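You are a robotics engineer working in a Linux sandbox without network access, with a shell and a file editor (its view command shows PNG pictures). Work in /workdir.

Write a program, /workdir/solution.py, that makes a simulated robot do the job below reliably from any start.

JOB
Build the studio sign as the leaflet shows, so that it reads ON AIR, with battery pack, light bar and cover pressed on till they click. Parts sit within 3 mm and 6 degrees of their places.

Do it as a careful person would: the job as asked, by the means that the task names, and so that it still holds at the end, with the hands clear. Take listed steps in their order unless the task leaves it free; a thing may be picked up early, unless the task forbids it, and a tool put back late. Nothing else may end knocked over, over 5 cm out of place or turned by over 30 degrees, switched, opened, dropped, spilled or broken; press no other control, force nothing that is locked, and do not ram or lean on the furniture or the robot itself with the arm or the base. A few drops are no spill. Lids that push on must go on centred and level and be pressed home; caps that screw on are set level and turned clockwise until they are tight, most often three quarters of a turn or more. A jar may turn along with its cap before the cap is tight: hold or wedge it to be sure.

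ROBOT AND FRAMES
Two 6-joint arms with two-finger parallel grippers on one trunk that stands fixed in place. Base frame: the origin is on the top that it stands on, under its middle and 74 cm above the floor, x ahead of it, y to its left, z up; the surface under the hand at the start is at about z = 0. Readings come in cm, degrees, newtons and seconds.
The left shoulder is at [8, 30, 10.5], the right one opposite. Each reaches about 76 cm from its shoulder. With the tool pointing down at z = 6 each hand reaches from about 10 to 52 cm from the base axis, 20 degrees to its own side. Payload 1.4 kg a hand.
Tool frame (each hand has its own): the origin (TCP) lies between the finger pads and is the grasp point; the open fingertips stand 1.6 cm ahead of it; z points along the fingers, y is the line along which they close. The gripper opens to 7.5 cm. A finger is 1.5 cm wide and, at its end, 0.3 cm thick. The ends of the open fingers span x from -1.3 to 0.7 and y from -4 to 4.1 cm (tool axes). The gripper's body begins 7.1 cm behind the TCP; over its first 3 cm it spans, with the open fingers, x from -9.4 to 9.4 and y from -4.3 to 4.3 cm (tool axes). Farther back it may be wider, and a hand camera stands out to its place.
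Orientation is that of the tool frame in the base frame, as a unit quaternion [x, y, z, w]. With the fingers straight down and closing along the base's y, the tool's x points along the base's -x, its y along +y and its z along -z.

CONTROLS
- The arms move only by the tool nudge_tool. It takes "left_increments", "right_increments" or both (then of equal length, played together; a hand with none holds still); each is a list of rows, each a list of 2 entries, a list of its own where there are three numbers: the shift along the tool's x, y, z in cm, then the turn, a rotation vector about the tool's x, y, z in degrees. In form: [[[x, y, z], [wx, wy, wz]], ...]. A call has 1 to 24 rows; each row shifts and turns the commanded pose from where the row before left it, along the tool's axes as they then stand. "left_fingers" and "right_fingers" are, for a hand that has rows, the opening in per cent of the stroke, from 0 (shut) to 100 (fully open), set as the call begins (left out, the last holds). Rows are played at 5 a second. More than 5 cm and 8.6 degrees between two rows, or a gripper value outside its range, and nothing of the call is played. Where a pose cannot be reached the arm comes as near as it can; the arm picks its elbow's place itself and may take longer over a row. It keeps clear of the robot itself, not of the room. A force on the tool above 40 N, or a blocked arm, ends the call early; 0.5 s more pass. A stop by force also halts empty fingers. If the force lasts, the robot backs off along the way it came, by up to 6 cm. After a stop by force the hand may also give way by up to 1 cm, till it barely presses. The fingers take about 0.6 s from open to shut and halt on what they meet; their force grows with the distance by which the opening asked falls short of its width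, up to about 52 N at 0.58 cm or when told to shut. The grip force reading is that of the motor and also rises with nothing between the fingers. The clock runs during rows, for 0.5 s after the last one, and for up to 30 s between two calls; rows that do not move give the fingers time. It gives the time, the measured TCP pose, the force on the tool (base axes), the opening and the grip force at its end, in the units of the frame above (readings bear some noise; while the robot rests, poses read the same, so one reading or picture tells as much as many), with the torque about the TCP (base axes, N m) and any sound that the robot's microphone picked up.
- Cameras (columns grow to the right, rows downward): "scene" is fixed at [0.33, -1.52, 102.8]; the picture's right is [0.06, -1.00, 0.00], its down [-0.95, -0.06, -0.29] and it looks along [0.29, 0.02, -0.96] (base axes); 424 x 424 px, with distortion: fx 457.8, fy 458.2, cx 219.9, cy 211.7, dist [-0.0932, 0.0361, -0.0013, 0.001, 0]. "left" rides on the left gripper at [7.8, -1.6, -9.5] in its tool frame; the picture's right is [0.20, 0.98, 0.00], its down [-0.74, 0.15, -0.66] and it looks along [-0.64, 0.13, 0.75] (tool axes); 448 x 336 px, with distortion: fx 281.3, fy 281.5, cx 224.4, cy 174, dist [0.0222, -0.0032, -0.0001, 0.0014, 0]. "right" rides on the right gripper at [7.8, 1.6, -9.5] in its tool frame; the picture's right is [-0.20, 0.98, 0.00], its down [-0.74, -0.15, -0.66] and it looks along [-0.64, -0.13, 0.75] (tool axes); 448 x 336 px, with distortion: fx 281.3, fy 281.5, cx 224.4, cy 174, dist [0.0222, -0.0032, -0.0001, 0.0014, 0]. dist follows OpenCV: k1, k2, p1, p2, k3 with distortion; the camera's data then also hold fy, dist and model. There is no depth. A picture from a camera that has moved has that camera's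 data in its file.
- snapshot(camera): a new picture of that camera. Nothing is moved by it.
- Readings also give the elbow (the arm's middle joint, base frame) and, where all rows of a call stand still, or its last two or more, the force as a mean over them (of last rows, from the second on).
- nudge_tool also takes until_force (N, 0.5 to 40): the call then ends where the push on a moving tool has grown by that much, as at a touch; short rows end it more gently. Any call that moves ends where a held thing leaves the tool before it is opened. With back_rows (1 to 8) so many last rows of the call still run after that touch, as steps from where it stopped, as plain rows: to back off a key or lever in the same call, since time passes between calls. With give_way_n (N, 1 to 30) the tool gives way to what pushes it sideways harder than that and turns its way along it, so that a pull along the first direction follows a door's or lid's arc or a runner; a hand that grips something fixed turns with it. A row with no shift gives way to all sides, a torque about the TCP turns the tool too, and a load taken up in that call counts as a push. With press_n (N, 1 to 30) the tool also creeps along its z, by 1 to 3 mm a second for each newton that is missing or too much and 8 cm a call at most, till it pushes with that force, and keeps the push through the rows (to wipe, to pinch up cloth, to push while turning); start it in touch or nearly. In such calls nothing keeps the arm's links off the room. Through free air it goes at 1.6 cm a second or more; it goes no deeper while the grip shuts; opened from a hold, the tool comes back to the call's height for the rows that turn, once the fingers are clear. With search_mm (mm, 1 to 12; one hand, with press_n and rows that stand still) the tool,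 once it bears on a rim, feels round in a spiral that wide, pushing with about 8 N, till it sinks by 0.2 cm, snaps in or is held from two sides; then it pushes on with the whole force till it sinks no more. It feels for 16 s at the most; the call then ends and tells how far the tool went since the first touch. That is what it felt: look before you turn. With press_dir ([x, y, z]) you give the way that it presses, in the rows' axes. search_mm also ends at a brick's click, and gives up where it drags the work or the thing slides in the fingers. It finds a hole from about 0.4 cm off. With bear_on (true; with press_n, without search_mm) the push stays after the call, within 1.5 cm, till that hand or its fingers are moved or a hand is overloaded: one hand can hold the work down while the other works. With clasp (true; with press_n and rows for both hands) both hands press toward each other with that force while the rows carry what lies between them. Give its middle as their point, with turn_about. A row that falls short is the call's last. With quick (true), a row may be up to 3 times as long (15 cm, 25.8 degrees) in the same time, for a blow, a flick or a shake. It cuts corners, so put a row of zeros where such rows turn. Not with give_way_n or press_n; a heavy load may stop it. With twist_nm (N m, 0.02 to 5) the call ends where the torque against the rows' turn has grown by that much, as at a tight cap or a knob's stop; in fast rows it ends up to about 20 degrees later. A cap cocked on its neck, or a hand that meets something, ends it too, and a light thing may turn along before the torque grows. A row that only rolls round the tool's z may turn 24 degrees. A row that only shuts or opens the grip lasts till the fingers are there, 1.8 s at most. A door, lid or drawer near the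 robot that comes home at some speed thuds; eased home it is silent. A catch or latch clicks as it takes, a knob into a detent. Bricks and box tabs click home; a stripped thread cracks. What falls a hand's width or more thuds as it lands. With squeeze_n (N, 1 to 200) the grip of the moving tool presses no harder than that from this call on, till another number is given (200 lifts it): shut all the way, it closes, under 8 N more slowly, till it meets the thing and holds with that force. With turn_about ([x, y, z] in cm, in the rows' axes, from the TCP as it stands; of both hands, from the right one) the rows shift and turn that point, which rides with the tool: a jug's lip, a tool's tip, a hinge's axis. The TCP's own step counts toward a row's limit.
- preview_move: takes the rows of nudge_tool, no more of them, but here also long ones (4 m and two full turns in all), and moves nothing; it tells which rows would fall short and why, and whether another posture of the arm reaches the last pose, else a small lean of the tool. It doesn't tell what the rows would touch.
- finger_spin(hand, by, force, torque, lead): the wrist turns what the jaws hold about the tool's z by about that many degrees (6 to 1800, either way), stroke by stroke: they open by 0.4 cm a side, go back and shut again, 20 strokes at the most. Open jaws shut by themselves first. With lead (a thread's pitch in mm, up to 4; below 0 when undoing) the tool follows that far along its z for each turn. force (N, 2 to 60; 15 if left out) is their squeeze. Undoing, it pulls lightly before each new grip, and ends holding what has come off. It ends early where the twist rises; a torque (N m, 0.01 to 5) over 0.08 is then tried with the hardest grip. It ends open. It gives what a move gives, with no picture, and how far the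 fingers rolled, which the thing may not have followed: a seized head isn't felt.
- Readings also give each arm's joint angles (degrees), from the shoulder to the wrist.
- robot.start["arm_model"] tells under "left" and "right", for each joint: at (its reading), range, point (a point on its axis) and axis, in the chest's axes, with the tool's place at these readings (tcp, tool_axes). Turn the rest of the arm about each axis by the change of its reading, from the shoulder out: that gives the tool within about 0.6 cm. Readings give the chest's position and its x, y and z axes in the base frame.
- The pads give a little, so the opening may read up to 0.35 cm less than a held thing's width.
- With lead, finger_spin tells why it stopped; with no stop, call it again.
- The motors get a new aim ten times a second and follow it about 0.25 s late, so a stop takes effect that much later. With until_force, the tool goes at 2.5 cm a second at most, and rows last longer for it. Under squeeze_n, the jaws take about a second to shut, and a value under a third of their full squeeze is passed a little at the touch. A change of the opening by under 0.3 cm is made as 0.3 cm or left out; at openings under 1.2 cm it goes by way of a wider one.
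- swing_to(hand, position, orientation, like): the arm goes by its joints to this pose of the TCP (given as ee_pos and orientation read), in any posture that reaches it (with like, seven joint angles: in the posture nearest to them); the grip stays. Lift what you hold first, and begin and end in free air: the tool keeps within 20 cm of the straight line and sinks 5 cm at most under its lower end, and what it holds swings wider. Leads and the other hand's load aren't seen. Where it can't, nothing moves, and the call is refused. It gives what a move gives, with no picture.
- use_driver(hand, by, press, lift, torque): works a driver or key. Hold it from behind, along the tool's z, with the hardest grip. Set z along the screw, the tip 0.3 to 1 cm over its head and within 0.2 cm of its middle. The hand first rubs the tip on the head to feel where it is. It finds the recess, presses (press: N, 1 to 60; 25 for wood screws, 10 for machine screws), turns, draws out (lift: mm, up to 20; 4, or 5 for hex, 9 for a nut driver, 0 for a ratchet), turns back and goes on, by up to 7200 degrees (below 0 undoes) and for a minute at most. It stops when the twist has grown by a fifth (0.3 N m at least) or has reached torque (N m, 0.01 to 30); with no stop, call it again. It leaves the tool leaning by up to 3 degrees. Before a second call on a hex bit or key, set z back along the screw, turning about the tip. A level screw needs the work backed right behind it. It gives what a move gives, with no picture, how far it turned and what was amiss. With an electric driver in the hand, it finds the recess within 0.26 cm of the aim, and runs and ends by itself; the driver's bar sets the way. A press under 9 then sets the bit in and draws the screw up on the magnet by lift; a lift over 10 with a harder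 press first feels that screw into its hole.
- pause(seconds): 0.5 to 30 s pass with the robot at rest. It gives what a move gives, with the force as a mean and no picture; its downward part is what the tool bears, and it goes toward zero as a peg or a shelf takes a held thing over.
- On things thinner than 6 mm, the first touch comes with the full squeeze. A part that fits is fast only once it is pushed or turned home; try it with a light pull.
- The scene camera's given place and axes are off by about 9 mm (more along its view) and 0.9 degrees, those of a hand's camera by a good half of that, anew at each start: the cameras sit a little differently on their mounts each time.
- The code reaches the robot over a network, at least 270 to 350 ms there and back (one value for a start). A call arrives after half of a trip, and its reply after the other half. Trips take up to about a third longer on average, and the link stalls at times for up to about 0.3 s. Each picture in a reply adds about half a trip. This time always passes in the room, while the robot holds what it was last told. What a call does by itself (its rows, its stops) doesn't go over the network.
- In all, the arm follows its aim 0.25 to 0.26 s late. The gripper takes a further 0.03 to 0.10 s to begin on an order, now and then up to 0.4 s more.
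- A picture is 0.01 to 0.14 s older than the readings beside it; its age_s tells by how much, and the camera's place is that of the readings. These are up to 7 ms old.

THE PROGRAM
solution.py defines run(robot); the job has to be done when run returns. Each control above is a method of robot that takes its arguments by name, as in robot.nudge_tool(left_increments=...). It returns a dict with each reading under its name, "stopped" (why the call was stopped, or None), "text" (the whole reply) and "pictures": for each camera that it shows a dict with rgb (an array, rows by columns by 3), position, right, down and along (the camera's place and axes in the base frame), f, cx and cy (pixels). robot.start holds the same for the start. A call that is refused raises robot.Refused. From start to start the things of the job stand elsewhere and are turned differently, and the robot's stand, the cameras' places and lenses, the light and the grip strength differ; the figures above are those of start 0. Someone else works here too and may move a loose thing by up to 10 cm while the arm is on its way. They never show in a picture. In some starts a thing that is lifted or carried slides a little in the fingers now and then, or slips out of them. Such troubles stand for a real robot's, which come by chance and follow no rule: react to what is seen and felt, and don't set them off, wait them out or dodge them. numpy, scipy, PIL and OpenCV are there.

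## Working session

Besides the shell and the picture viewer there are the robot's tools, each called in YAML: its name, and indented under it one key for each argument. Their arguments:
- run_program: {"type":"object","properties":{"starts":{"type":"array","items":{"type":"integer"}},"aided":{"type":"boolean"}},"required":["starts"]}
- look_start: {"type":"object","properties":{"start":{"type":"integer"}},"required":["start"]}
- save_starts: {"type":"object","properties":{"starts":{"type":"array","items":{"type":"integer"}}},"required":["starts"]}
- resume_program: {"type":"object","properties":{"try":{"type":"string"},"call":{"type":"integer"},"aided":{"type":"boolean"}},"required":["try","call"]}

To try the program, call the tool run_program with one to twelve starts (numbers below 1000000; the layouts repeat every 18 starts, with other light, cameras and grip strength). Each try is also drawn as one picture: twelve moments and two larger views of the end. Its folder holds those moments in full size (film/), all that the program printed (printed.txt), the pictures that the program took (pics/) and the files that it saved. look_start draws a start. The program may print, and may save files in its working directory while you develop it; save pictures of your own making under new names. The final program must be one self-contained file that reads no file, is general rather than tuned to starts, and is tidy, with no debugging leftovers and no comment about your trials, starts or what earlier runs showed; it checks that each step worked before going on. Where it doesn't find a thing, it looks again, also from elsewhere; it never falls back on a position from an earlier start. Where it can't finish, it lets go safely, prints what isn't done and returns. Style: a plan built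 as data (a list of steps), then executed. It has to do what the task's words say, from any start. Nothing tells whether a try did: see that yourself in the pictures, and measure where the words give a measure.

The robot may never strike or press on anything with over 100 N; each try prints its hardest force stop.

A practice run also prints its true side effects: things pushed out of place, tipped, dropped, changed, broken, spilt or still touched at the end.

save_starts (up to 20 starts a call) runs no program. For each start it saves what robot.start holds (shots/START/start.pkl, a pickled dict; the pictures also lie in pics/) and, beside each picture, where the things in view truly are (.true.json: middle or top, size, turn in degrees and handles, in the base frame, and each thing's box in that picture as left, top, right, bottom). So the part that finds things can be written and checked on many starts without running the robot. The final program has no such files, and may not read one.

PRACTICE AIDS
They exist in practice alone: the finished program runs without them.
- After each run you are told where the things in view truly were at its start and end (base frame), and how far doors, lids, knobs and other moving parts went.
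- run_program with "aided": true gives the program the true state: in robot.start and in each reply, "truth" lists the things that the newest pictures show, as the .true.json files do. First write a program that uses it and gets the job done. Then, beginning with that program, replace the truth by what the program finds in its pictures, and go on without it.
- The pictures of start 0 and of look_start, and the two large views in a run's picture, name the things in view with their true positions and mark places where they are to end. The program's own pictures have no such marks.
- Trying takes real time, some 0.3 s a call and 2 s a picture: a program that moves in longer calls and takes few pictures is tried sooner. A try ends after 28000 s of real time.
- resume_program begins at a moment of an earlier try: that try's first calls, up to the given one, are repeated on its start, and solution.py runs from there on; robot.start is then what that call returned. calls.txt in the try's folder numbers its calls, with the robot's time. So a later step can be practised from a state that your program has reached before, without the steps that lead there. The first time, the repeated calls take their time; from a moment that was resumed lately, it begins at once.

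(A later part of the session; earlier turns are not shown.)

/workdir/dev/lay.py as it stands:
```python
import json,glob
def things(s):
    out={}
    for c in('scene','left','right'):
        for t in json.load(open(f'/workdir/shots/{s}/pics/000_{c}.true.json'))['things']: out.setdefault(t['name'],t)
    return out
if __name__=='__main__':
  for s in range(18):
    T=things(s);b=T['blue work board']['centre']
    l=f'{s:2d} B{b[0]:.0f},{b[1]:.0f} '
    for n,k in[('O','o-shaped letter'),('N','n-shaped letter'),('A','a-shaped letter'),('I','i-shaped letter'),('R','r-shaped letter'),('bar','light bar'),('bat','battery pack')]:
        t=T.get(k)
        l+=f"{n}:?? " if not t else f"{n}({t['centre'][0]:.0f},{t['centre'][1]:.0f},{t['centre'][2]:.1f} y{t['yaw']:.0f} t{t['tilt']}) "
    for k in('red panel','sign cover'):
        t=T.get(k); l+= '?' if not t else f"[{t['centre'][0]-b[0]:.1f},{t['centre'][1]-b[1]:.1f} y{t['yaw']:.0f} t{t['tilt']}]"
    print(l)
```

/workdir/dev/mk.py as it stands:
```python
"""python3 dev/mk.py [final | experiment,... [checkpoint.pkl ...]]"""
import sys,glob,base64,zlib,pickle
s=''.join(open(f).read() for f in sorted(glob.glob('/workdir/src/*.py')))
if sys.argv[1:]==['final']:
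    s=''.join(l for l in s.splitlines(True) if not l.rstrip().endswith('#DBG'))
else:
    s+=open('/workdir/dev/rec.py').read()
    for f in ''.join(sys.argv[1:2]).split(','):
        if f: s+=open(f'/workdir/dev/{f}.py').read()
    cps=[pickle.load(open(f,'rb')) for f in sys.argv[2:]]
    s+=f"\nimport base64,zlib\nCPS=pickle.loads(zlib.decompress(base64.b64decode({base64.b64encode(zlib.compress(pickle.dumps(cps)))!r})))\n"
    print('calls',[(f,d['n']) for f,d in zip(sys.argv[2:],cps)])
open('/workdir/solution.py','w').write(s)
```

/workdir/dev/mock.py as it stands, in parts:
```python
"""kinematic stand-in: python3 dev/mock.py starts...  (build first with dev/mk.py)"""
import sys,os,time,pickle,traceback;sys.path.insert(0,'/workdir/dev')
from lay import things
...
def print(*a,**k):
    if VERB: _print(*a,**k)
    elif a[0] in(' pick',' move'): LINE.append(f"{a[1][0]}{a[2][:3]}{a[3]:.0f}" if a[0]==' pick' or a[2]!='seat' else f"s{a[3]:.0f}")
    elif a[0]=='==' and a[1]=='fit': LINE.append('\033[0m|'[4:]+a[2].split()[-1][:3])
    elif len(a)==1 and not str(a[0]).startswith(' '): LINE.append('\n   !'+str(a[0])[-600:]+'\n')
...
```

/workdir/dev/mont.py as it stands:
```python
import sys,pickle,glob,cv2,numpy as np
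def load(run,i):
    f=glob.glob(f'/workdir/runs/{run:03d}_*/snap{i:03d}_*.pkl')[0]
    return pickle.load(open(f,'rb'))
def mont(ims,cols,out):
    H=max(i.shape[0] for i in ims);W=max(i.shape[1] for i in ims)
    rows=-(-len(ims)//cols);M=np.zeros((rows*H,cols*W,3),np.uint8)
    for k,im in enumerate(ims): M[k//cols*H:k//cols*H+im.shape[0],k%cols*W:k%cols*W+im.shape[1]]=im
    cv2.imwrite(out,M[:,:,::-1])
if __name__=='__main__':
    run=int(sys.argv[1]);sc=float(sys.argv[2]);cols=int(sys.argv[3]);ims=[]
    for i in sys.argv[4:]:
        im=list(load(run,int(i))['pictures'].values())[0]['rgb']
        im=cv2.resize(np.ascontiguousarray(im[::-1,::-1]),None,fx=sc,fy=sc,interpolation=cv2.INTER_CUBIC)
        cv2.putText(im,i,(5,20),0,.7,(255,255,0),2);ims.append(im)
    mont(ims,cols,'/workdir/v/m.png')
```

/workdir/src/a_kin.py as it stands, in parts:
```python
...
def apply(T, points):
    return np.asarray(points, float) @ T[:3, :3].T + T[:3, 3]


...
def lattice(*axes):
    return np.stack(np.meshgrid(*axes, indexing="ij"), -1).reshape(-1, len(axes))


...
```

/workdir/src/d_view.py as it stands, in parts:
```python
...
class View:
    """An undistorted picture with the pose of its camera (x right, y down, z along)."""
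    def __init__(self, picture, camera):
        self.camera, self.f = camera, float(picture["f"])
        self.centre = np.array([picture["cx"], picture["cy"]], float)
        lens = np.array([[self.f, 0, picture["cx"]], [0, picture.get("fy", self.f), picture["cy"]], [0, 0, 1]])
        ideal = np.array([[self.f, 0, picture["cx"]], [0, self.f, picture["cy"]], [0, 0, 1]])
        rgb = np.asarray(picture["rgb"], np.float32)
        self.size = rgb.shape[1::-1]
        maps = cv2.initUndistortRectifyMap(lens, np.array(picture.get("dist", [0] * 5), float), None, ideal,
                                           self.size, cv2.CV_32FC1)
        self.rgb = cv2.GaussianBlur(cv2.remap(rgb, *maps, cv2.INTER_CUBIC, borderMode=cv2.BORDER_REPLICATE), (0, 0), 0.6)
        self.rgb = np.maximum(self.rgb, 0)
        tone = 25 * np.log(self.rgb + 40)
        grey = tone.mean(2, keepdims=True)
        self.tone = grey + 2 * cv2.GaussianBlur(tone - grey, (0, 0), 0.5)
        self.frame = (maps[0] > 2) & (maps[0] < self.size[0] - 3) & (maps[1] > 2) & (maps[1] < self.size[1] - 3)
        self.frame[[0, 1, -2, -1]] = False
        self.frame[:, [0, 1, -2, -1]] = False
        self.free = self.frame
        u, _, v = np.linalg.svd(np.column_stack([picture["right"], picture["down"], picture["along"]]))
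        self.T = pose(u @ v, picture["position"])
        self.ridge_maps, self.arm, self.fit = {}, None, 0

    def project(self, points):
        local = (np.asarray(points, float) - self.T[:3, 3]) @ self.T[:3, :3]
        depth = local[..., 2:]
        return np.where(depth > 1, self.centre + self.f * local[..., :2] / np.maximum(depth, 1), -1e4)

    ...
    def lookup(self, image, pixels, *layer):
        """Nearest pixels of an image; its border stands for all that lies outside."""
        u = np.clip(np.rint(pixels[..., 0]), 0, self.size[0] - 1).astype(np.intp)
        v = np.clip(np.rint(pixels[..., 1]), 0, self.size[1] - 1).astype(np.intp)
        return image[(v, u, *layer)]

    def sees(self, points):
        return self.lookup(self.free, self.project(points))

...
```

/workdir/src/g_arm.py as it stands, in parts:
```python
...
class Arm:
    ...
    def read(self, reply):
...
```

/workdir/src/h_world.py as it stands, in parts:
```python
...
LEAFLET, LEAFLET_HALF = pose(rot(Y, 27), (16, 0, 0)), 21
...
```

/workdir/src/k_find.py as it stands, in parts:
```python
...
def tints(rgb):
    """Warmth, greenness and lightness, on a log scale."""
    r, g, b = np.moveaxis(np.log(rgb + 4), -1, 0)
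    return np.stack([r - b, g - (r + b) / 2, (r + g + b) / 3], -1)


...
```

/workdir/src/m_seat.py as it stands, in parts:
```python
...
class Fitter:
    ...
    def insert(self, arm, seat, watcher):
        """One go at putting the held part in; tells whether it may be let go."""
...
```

View /workdir/v/m.png

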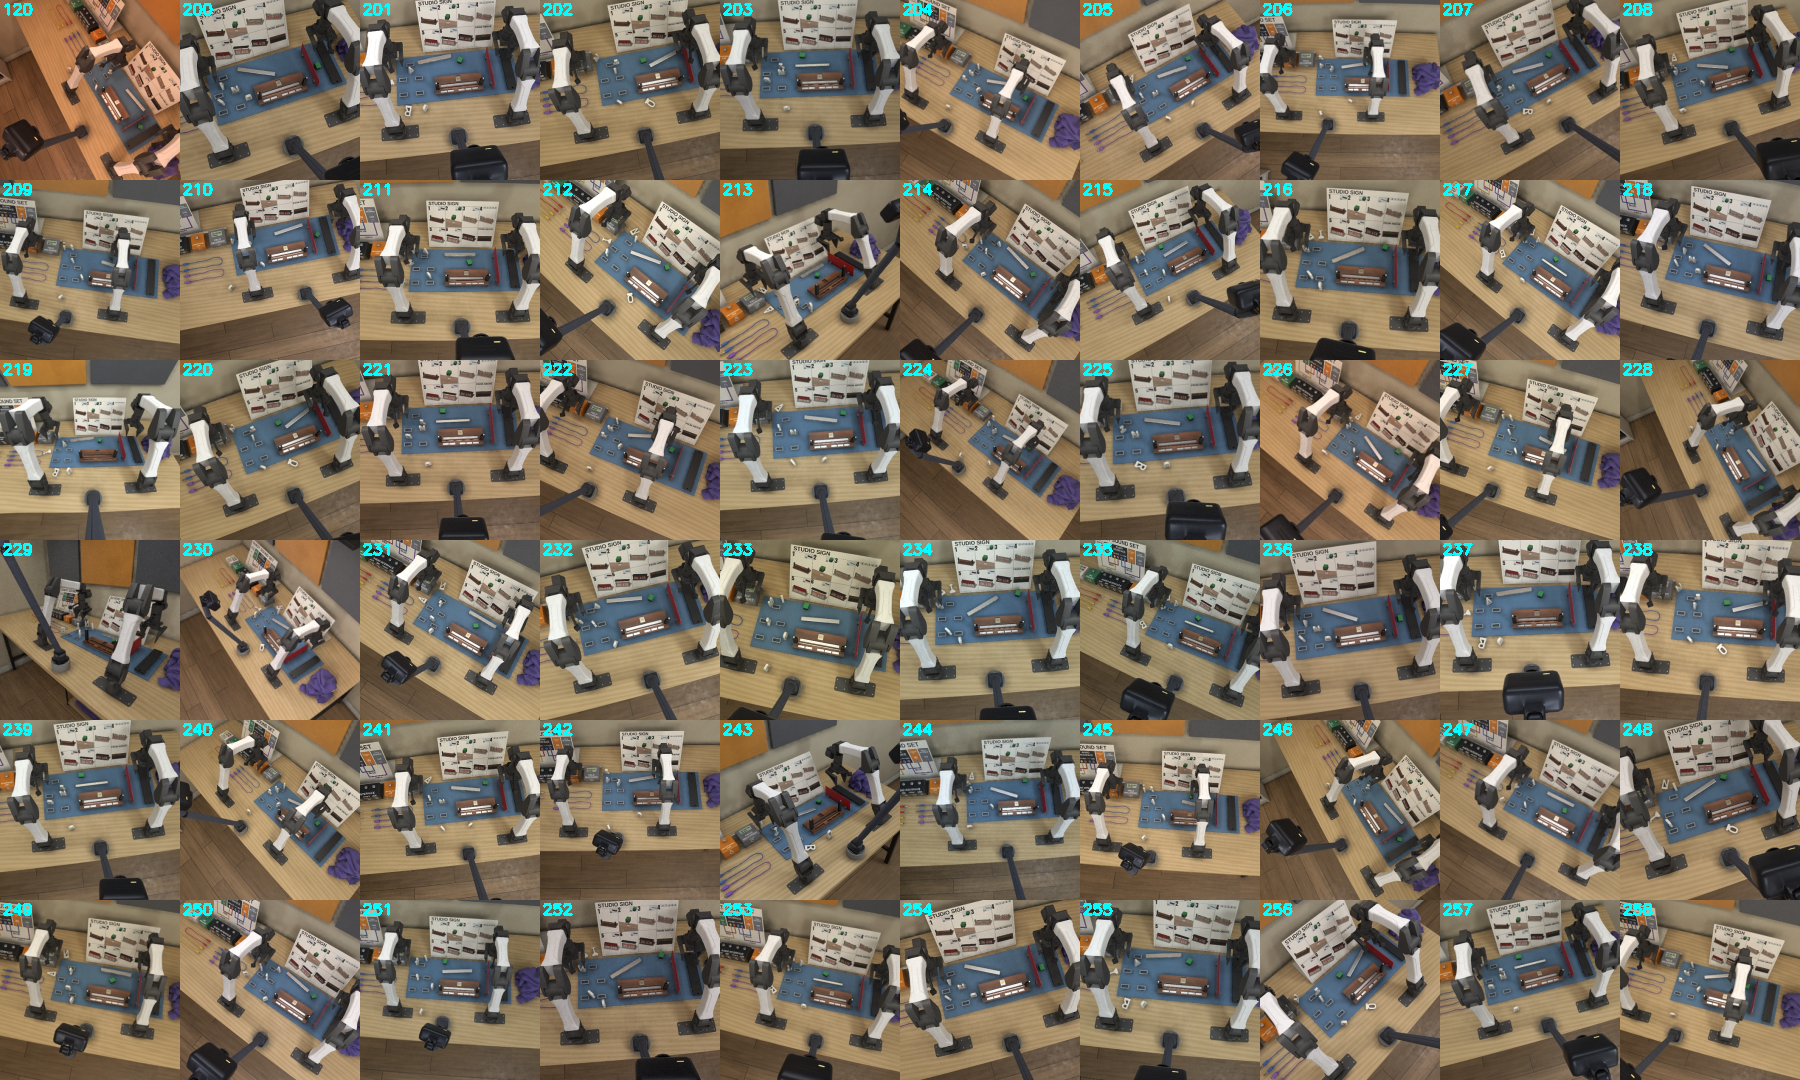

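```bash
cd /workdir; export OMP_NUM_THREADS=1 OPENBLAS_NUM_THREADS=1; cat > /tmp/m.py <<'E'
import sys;sys.path.insert(0,'/workdir/dev')
from mont import *
import cv2,numpy as np,json
ims=[]
for s in [213,219,229,230,243,256]:
    im=cv2.imread(f'/workdir/shots/{s}/pics/000_scene.png')[...,::-1].copy()
    cv2.putText(im,str(s),(2,14),0,.5,(0,255,255),2);ims.append(im)
    d=json.load(open(f'/workdir/shots/{s}/pics/000_scene.json'));print(s,d['position'],d['along'],d.get('f'))
mont(ims,3,'/workdir/v/m.png')
E
python3 /tmp/m.py; cat dev/mock.py
```

```text
213 [-42.57, 67.5, 96.99] [0.5464, -0.5299, -0.6486] 525.6
219 [-7.92, -0.23, 62.58] [0.5904, -0.0172, -0.807] 225.7
229 [-35.12, -57.64, 48.9] [0.6723, 0.6251, -0.3965] 341.0
230 [-29.46, -84.56, 153.8] [0.3139, 0.4649, -0.8279] 525.6
243 [-40.83, 65.34, 100.44] [0.5473, -0.4874, -0.6804] 525.6
256 [1.73, 22.36, 103.29] [0.2677, -0.2707, -0.9247] 454.4
"""kinematic stand-in: python3 dev/mock.py starts...  (build first with dev/mk.py)"""
import sys,os,time,pickle,traceback;sys.path.insert(0,'/workdir/dev')
from lay import things
os.makedirs('/tmp/mock%d'%os.getpid(),exist_ok=True);os.chdir('/tmp/mock%d'%os.getpid())
exec(''.join(open('/workdir/src/'+f).read() for f in sorted(os.listdir('/workdir/src')))+open('/workdir/dev/rec.py').read());CPS=[]
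VERB=os.environ.get('V');LINE=[]
def print(*a,**k):
    if VERB: _print(*a,**k)
    elif a[0] in(' pick',' move'): LINE.append(f"{a[1][0]}{a[2][:3]}{a[3]:.0f}" if a[0]==' pick' or a[2]!='seat' else f"s{a[3]:.0f}")
    elif a[0]=='==' and a[1]=='fit': LINE.append('\033[0m|'[4:]+a[2].split()[-1][:3])
    elif len(a)==1 and not str(a[0]).startswith(' '): LINE.append('\n   !'+str(a[0])[-600:]+'\n')
keep=lambda *a,**k:None;checkpoint=keep
Arm.band=lambda s:np.zeros(6);BACKLASH=np.zeros(6)
def truth_poses(part,t,b):
    ce=np.array(t['centre'])-b
    if t['tilt']<45: Rs=[rot(Z,t['yaw']+k) for k in(0,180)]
    else: Rs=[rot(Z,t['yaw']+k)@rot(X,90+s*(t['tilt']-90))@rot(Z,m) for k in(0,180) for m in(0,180) for s in ((1,-1) if t['tilt']>92 else (1,))]
    return [pose(R,ce)@shift(-part.middle) for R in Rs]
class Mock:
    class Refused(Exception): pass
    def __init__(s,n):
        s.start=pickle.load(open(f'/workdir/shots/{n}/start.pkl','rb'));s.truth=list(things(n).values());s.start['truth']=s.truth
        s.T={h:forward(h,np.delete(s.start[h+'_joint angles'],2))[0] for h in SIDE};s.open={h:7.5 for h in SIDE};s.t=0;s.pics=0;s.calls=0;s.width=0
    def reply(s):
        r=dict(t=round(s.t),stopped=None,text='',heard='snap')
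        for h,T in s.T.items():
            q=inverse(h,T);assert leeway(q)>-4,(h,q)
            r.update({h+'_joint angles':np.insert(q,2,0),h+'_ee_pos':T[:3,3],h+'_orientation':Rotation.from_matrix(T[:3,:3]).as_quat(),h+'_opening':s.open[h],h+'_force':[0,0,0],h+'_wrist_torque':[0,0,0],h+'_finger_force':0})
        return r
    def nudge_tool(s,**k):
        s.calls+=1
        for h in SIDE:
            rows=k.get(h+'_increments',[]);assert len(rows)<=24;s.t+=.2*len(rows)+.45
            for a,b in rows: assert np.linalg.norm(a)<=5 and np.linalg.norm(b)<=8.6;s.T[h]=s.T[h]@pose(from_rotvec(b),a)
            if h+'_fingers' in k: s.open[h]=k[h+'_fingers']*.075 or s.width
        return s.reply()
    def snapshot(s,camera): s.pics+=1;s.t+=.3;return dict()
class V0: fit=1
def look(self,arm):
    self.robot.snapshot(camera=arm.side);c=self.world.calibration;c.learn(arm.side,arm.q,arm.pose()[:3,3],np.eye(6)*100,np.zeros(6));return V0()
Eyes.look=look;Eyes.calibrate_mount=lambda s,a:1;Eyes.fit_part=lambda s,p,T,v,c:(T,1)
Eyes.scene=lambda s:V0();glow=lambda *a:0
def B(): return np.array(TRUTH['blue work board']['centre'])*(1,1,0)
def find_site(s): s.world.calibration.stand=shift(-B())
Eyes.find_site=find_site
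def find_leaflet(s,v):
    y=TRUTH['studio sign leaflet']['centre'][1]-B()[1] if 'studio sign leaflet' in TRUTH else 0
    s.world.surroundings=NEIGHBOURS+[box((-0.3,y-21.4,0),(15,y+21.4,30),LEAFLET)]
    for part in s.world.parts.values():
        if NAMES[part.name] in TRUTH: P=truth_poses(part,TRUTH[NAMES[part.name]],B());part.pose=P[RNG.integers(len(P))]
        else: part.pose=part.seats[0];part.seated=True
Finder.find_leaflet=find_leaflet
_grip=Hands.grip
def grip(s,part,option,sight): M.width=option.grasp.width;return _grip(s,part,option,sight)
Hands.grip=grip
def locate(s,part):
    if part.doubt is None:
        if s.close_view(Guess(part,part.pose),[part]) is None: LINE.append('NOVIEW '+part.name)
        part.doubt=LEVEL
Finder.locate=Finder.confirm=locate;Finder.study=lambda s,v,p:v;Finder.review=lambda s:None;Finder.sight=lambda s,p,v:p.pose
def confirm(s,part): part.doubt=None;locate(s,part)
Finder.confirm=confirm
Fitter.insert=lambda s,arm,seat,w:arm.slide(seat@inv(arm.hold)) or True
TRIES["fit"]=3
if __name__=='__main__':
  for n in sys.argv[1:]:
    n=int(n);RNG=np.random.default_rng(n);M=Mock(n%18);TRUTH.clear();t=time.time();LINE.clear()
    run(M)
    _print('start',n,'t',round(M.t),'calls',M.calls,'pics',M.pics,'cpu',round(time.time()-t),' '.join(LINE).replace('\n   !The sign is built.\n',''),flush=True)
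```

View /workdir/v/m.png

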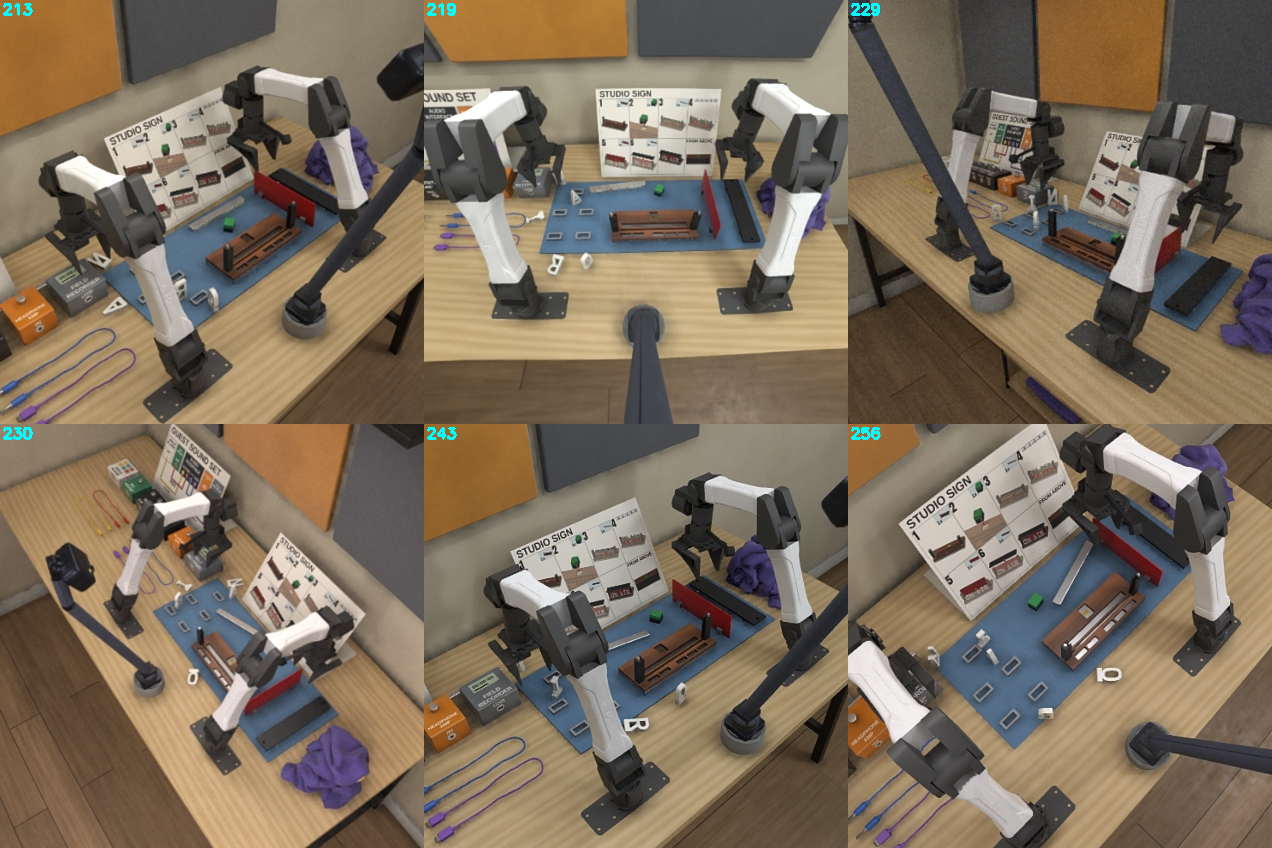

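```bash
cd /workdir; export OMP_NUM_THREADS=1 OPENBLAS_NUM_THREADS=1; cp -r src src_bak_1010; cat > /tmp/c.py <<'E'
exec(open('/workdir/dev/common.py').read())
import json
for s in [120]+list(range(200,259)):
    st=pickle.load(open(f'/workdir/shots/{s}/start.pkl','rb'))
    T={t['name']:t for t in json.load(open(f'/workdir/shots/{s}/pics/000_scene.true.json'))['things']}
    v=View(st['pictures']['scene'],'scene')
    b=np.array(T['blue work board']['centre']) if 'blue work board' in T else None
    if b is None: print(s,'no board',list(T));continue
    t=tints(v.rgb)
    def med(P):
        px=v.project(P);px=px[v.sees(P)];return np.median(v.lookup(t,px),0)
    bo=med(lattice(np.arange(2,12,1.),np.arange(-12,30,1.),[0.3])+b)
    tb=med(lattice(np.arange(3,12,1.),np.arange(-18,18,1.),[0]))
    lf=med(apply(LEAFLET,lattice([0],np.arange(-15,15,.5),(0.8,1.5,2.2)))+b*(1,1,0))
    print(s,'board',bo,'table',tb-bo,'leaf',lf-bo,np.round(v.T[:3,3]))
E
python3 /tmp/c.py
```

```text
120 board [-0.05 -0.02  4.55] table [0.87 0.05 0.32] leaf [ 0.52 -0.01  0.49] [  5.  -8. 110.]
200 board [-0.44  0.03  4.48] table [0.87 0.04 0.39] leaf [0.81 0.02 0.06] [ -4.  13. 104.]
201 board [-0.46  0.02  4.63] table [0.87 0.04 0.34] leaf [ 0.55 -0.01  0.47] [-10.   4. 106.]
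202 board [-0.38  0.04  4.57] table [0.87 0.04 0.31] leaf [ 0.54 -0.01  0.4 ] [  6.   4. 108.]
203 board [-0.46  0.04  4.53] table [0.87 0.04 0.33] leaf [ 0.53 -0.02  0.55] [ -8.   2. 106.]
204 board [-0.31  0.02  4.64] table [0.84 0.05 0.29] leaf [ 0.53 -0.01  0.12] [-13. -45. 145.]
205 board [-0.4   0.02  4.64] table [0.87 0.04 0.34] leaf [ 0.53 -0.01  0.51] [ -6.  25. 136.]
206 board [-0.4   0.02  4.62] table [0.86 0.04 0.34] leaf [ 0.54 -0.01  0.26] [  3. -18. 118.]
207 board [-0.38  0.03  4.5 ] table [0.87 0.04 0.38] leaf [ 0.52 -0.01  0.57] [  4.  19. 104.]
208 board [-0.38  0.03  4.51] table [0.89 0.04 0.36] leaf [ 0.54 -0.02  0.52] [ -6.  11. 100.]
209 board [-0.42  0.03  4.64] table [0.86 0.04 0.33] leaf [ 0.52 -0.02  0.39] [-16. -21. 147.]
210 board [-0.43  0.02  4.7 ] table [0.86 0.04 0.32] leaf [0.71 0.01 0.02] [ -8.  22. 144.]
211 board [-0.4   0.04  4.63] table [0.86 0.04 0.38] leaf [ 0.53 -0.02  0.55] [ -9.   7. 101.]
212 board [-0.41  0.04  4.74] table [0.86 0.04 0.34] leaf [ 0.53 -0.02  0.52] [  4. -15. 107.]
213 board [-0.11  0.02  4.7 ] table [0.59 0.05 0.25] leaf [ 0.23 -0.01  0.4 ] [-43.  68.  97.]
214 board [-0.38  0.03  4.57] table [0.87 0.04 0.36] leaf [ 0.53 -0.02  0.55] [  9.  -6. 108.]
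215 board [-0.43  0.03  4.65] table [0.87 0.04 0.34] leaf [ 0.54 -0.01  0.51] [-11.  20. 105.]
216 board [-0.39  0.04  4.57] table [0.87 0.04 0.36] leaf [0.67 0.01 0.07] [ -8.  -3. 100.]
217 board [-0.41  0.03  4.67] table [0.85 0.04 0.38] leaf [0.71 0.01 0.  ] [  2.  -9. 105.]
218 board [-0.47  0.01  4.62] table [0.86 0.04 0.35] leaf [0.89 0.03 0.05] [ -0.  -4. 105.]
219 board [-0.47  0.04  4.75] table [0.86 0.03 0.35] leaf [0.73 0.01 0.06] [-8. -0. 63.]
220 board [-0.4   0.04  4.56] table [0.87 0.04 0.35] leaf [ 0.83  0.02 -0.02] [  6.  10. 108.]
221 board [-0.39  0.02  4.57] table [0.86 0.04 0.38] leaf [ 0.53 -0.01  0.47] [ -3.   2. 107.]
222 board [-0.33  0.02  4.58] table [0.84 0.05 0.31] leaf [ 0.39 -0.02 -0.01] [ -0. -32. 114.]
223 board [-0.48  0.04  4.66] table [0.86 0.04 0.35] leaf [0.86 0.03 0.01] [  3.   4. 105.]
224 board [-0.31  0.02  4.51] table [0.79 0.05 0.38] leaf [ 0.43 -0.   -0.  ] [-22. -51. 143.]
225 board [-0.46  0.03  4.54] table [0.86 0.04 0.37] leaf [0.68 0.   0.04] [-10.   3. 101.]
226 board [-0.27  0.01  4.64] table [0.87 0.04 0.34] leaf [ 0.52 -0.01  0.45] [  8.  -8. 106.]
227 board [-0.35  0.04  4.68] table [0.87 0.04 0.31] leaf [ 0.51 -0.02  0.49] [  4. -26. 115.]
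228 board [-0.37  0.03  4.55] table [0.87 0.04 0.34] leaf [0.72 0.01 0.09] [  4. -12. 109.]
229 board [-0.21  0.02  4.57] table [0.67 0.05 0.25] leaf [ 0.31 -0.02  0.5 ] [-35. -58.  49.]
230 board [-0.17 -0.    4.7 ] table [0.65 0.06 0.34] leaf [ 0.3  -0.    0.38] [-29. -85. 154.]
231 board [-0.42  0.04  4.71] table [0.85 0.03 0.33] leaf [ 0.82  0.02 -0.04] [-11. -20. 138.]
232 board [-0.44  0.04  4.63] table [0.88 0.04 0.37] leaf [ 0.54 -0.02  0.46] [  6.   8. 108.]
233 board [-0.34  0.08  4.61] table [0.87 0.04 0.33] leaf [ 0.53 -0.02  0.46] [ -3. -11. 110.]
234 board [-0.52  0.05  4.64] table [0.87 0.04 0.35] leaf [ 0.79  0.02 -0.03] [ -3.   2. 101.]
235 board [-0.48  0.05  4.51] table [0.86 0.04 0.38] leaf [0.12 0.   0.01] [ -9.  -5. 101.]
236 board [-0.43  0.02  4.55] table [0.87 0.04 0.36] leaf [ 0.55 -0.01  0.4 ] [  1.   5. 106.]
237 board [-0.47  0.03  4.67] table [0.86 0.04 0.36] leaf [ 0.01 -0.   -0.05] [-13.   1. 104.]
238 board [-0.4   0.03  4.69] table [0.87 0.04 0.35] leaf [ 0.52 -0.01  0.47] [  2.  -3. 109.]
239 board [-0.43  0.04  4.6 ] table [0.87 0.04 0.37] leaf [ 0.53 -0.02  0.54] [ -2.   5. 107.]
240 board [-0.3   0.02  4.63] table [0.79 0.05 0.33] leaf [ 0.43 -0.01  0.24] [ -6. -43. 109.]
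241 board [-0.41  0.04  4.62] table [0.86 0.04 0.35] leaf [0.8  0.02 0.02] [  5.   8. 105.]
242 board [-0.41  0.03  4.6 ] table [0.84 0.04 0.35] leaf [ 0.52 -0.01  0.43] [-25. -12. 147.]
243 board [-0.27  0.02  4.43] table [0.68 0.05 0.47] leaf [ 0.33 -0.01  0.63] [-41.  65. 100.]
244 board [-0.55  0.04  4.6 ] table [0.88 0.04 0.35] leaf [ 0.55 -0.02  0.48] [ 10.   9. 105.]
245 board [-0.38  0.03  4.67] table [0.82 0.03 0.33] leaf [ 0.52 -0.01  0.34] [-27. -17. 144.]
246 board [-0.35  0.04  4.57] table [0.88 0.04 0.35] leaf [ 0.52 -0.02  0.55] [  0. -16. 107.]
247 board [-0.42  0.03  4.62] table [0.87 0.04 0.34] leaf [0.71 0.01 0.16] [  8.  -1. 106.]
248 board [-0.41  0.03  4.53] table [0.88 0.04 0.4 ] leaf [ 0.77  0.01 -0.04] [-11.  11. 102.]
249 board [-0.33  0.05  4.56] table [0.86 0.04 0.32] leaf [ 0.17 -0.01 -0.1 ] [-19. -10. 136.]
250 board [-0.44  0.01  4.65] table [0.86 0.04 0.37] leaf [ 0.54 -0.01  0.49] [  0.  -9. 106.]
251 board [-0.47  0.04  4.57] table [0.86 0.04 0.37] leaf [ 0.57 -0.02  0.25] [-19.  -8. 143.]
252 board [-0.43  0.02  4.47] table [0.88 0.04 0.35] leaf [ 0.55 -0.02  0.45] [ -7.   4. 100.]
253 board [-0.39  0.04  4.54] table [0.87 0.04 0.38] leaf [ 0.56 -0.01  0.41] [ -7.  -1. 103.]
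254 board [-0.4   0.03  4.57] table [0.87 0.04 0.32] leaf [0.74 0.01 0.19] [  9.   6. 108.]
255 board [-0.48  0.04  4.58] table [0.87 0.04 0.39] leaf [ 0.55 -0.02  0.41] [ -5.  -2. 107.]
256 board [-0.44  0.02  4.63] table [0.87 0.04 0.36] leaf [ 0.55 -0.01  0.4 ] [  2.  22. 103.]
257 board [-0.44  0.04  4.53] table [0.87 0.04 0.41] leaf [ 0.66 -0.    0.2 ] [ -6.  10. 105.]
258 board [-0.34  0.03  4.63] table [0.86 0.05 0.33] leaf [ 0.5  -0.01  0.44] [  5. -23. 116.]
```

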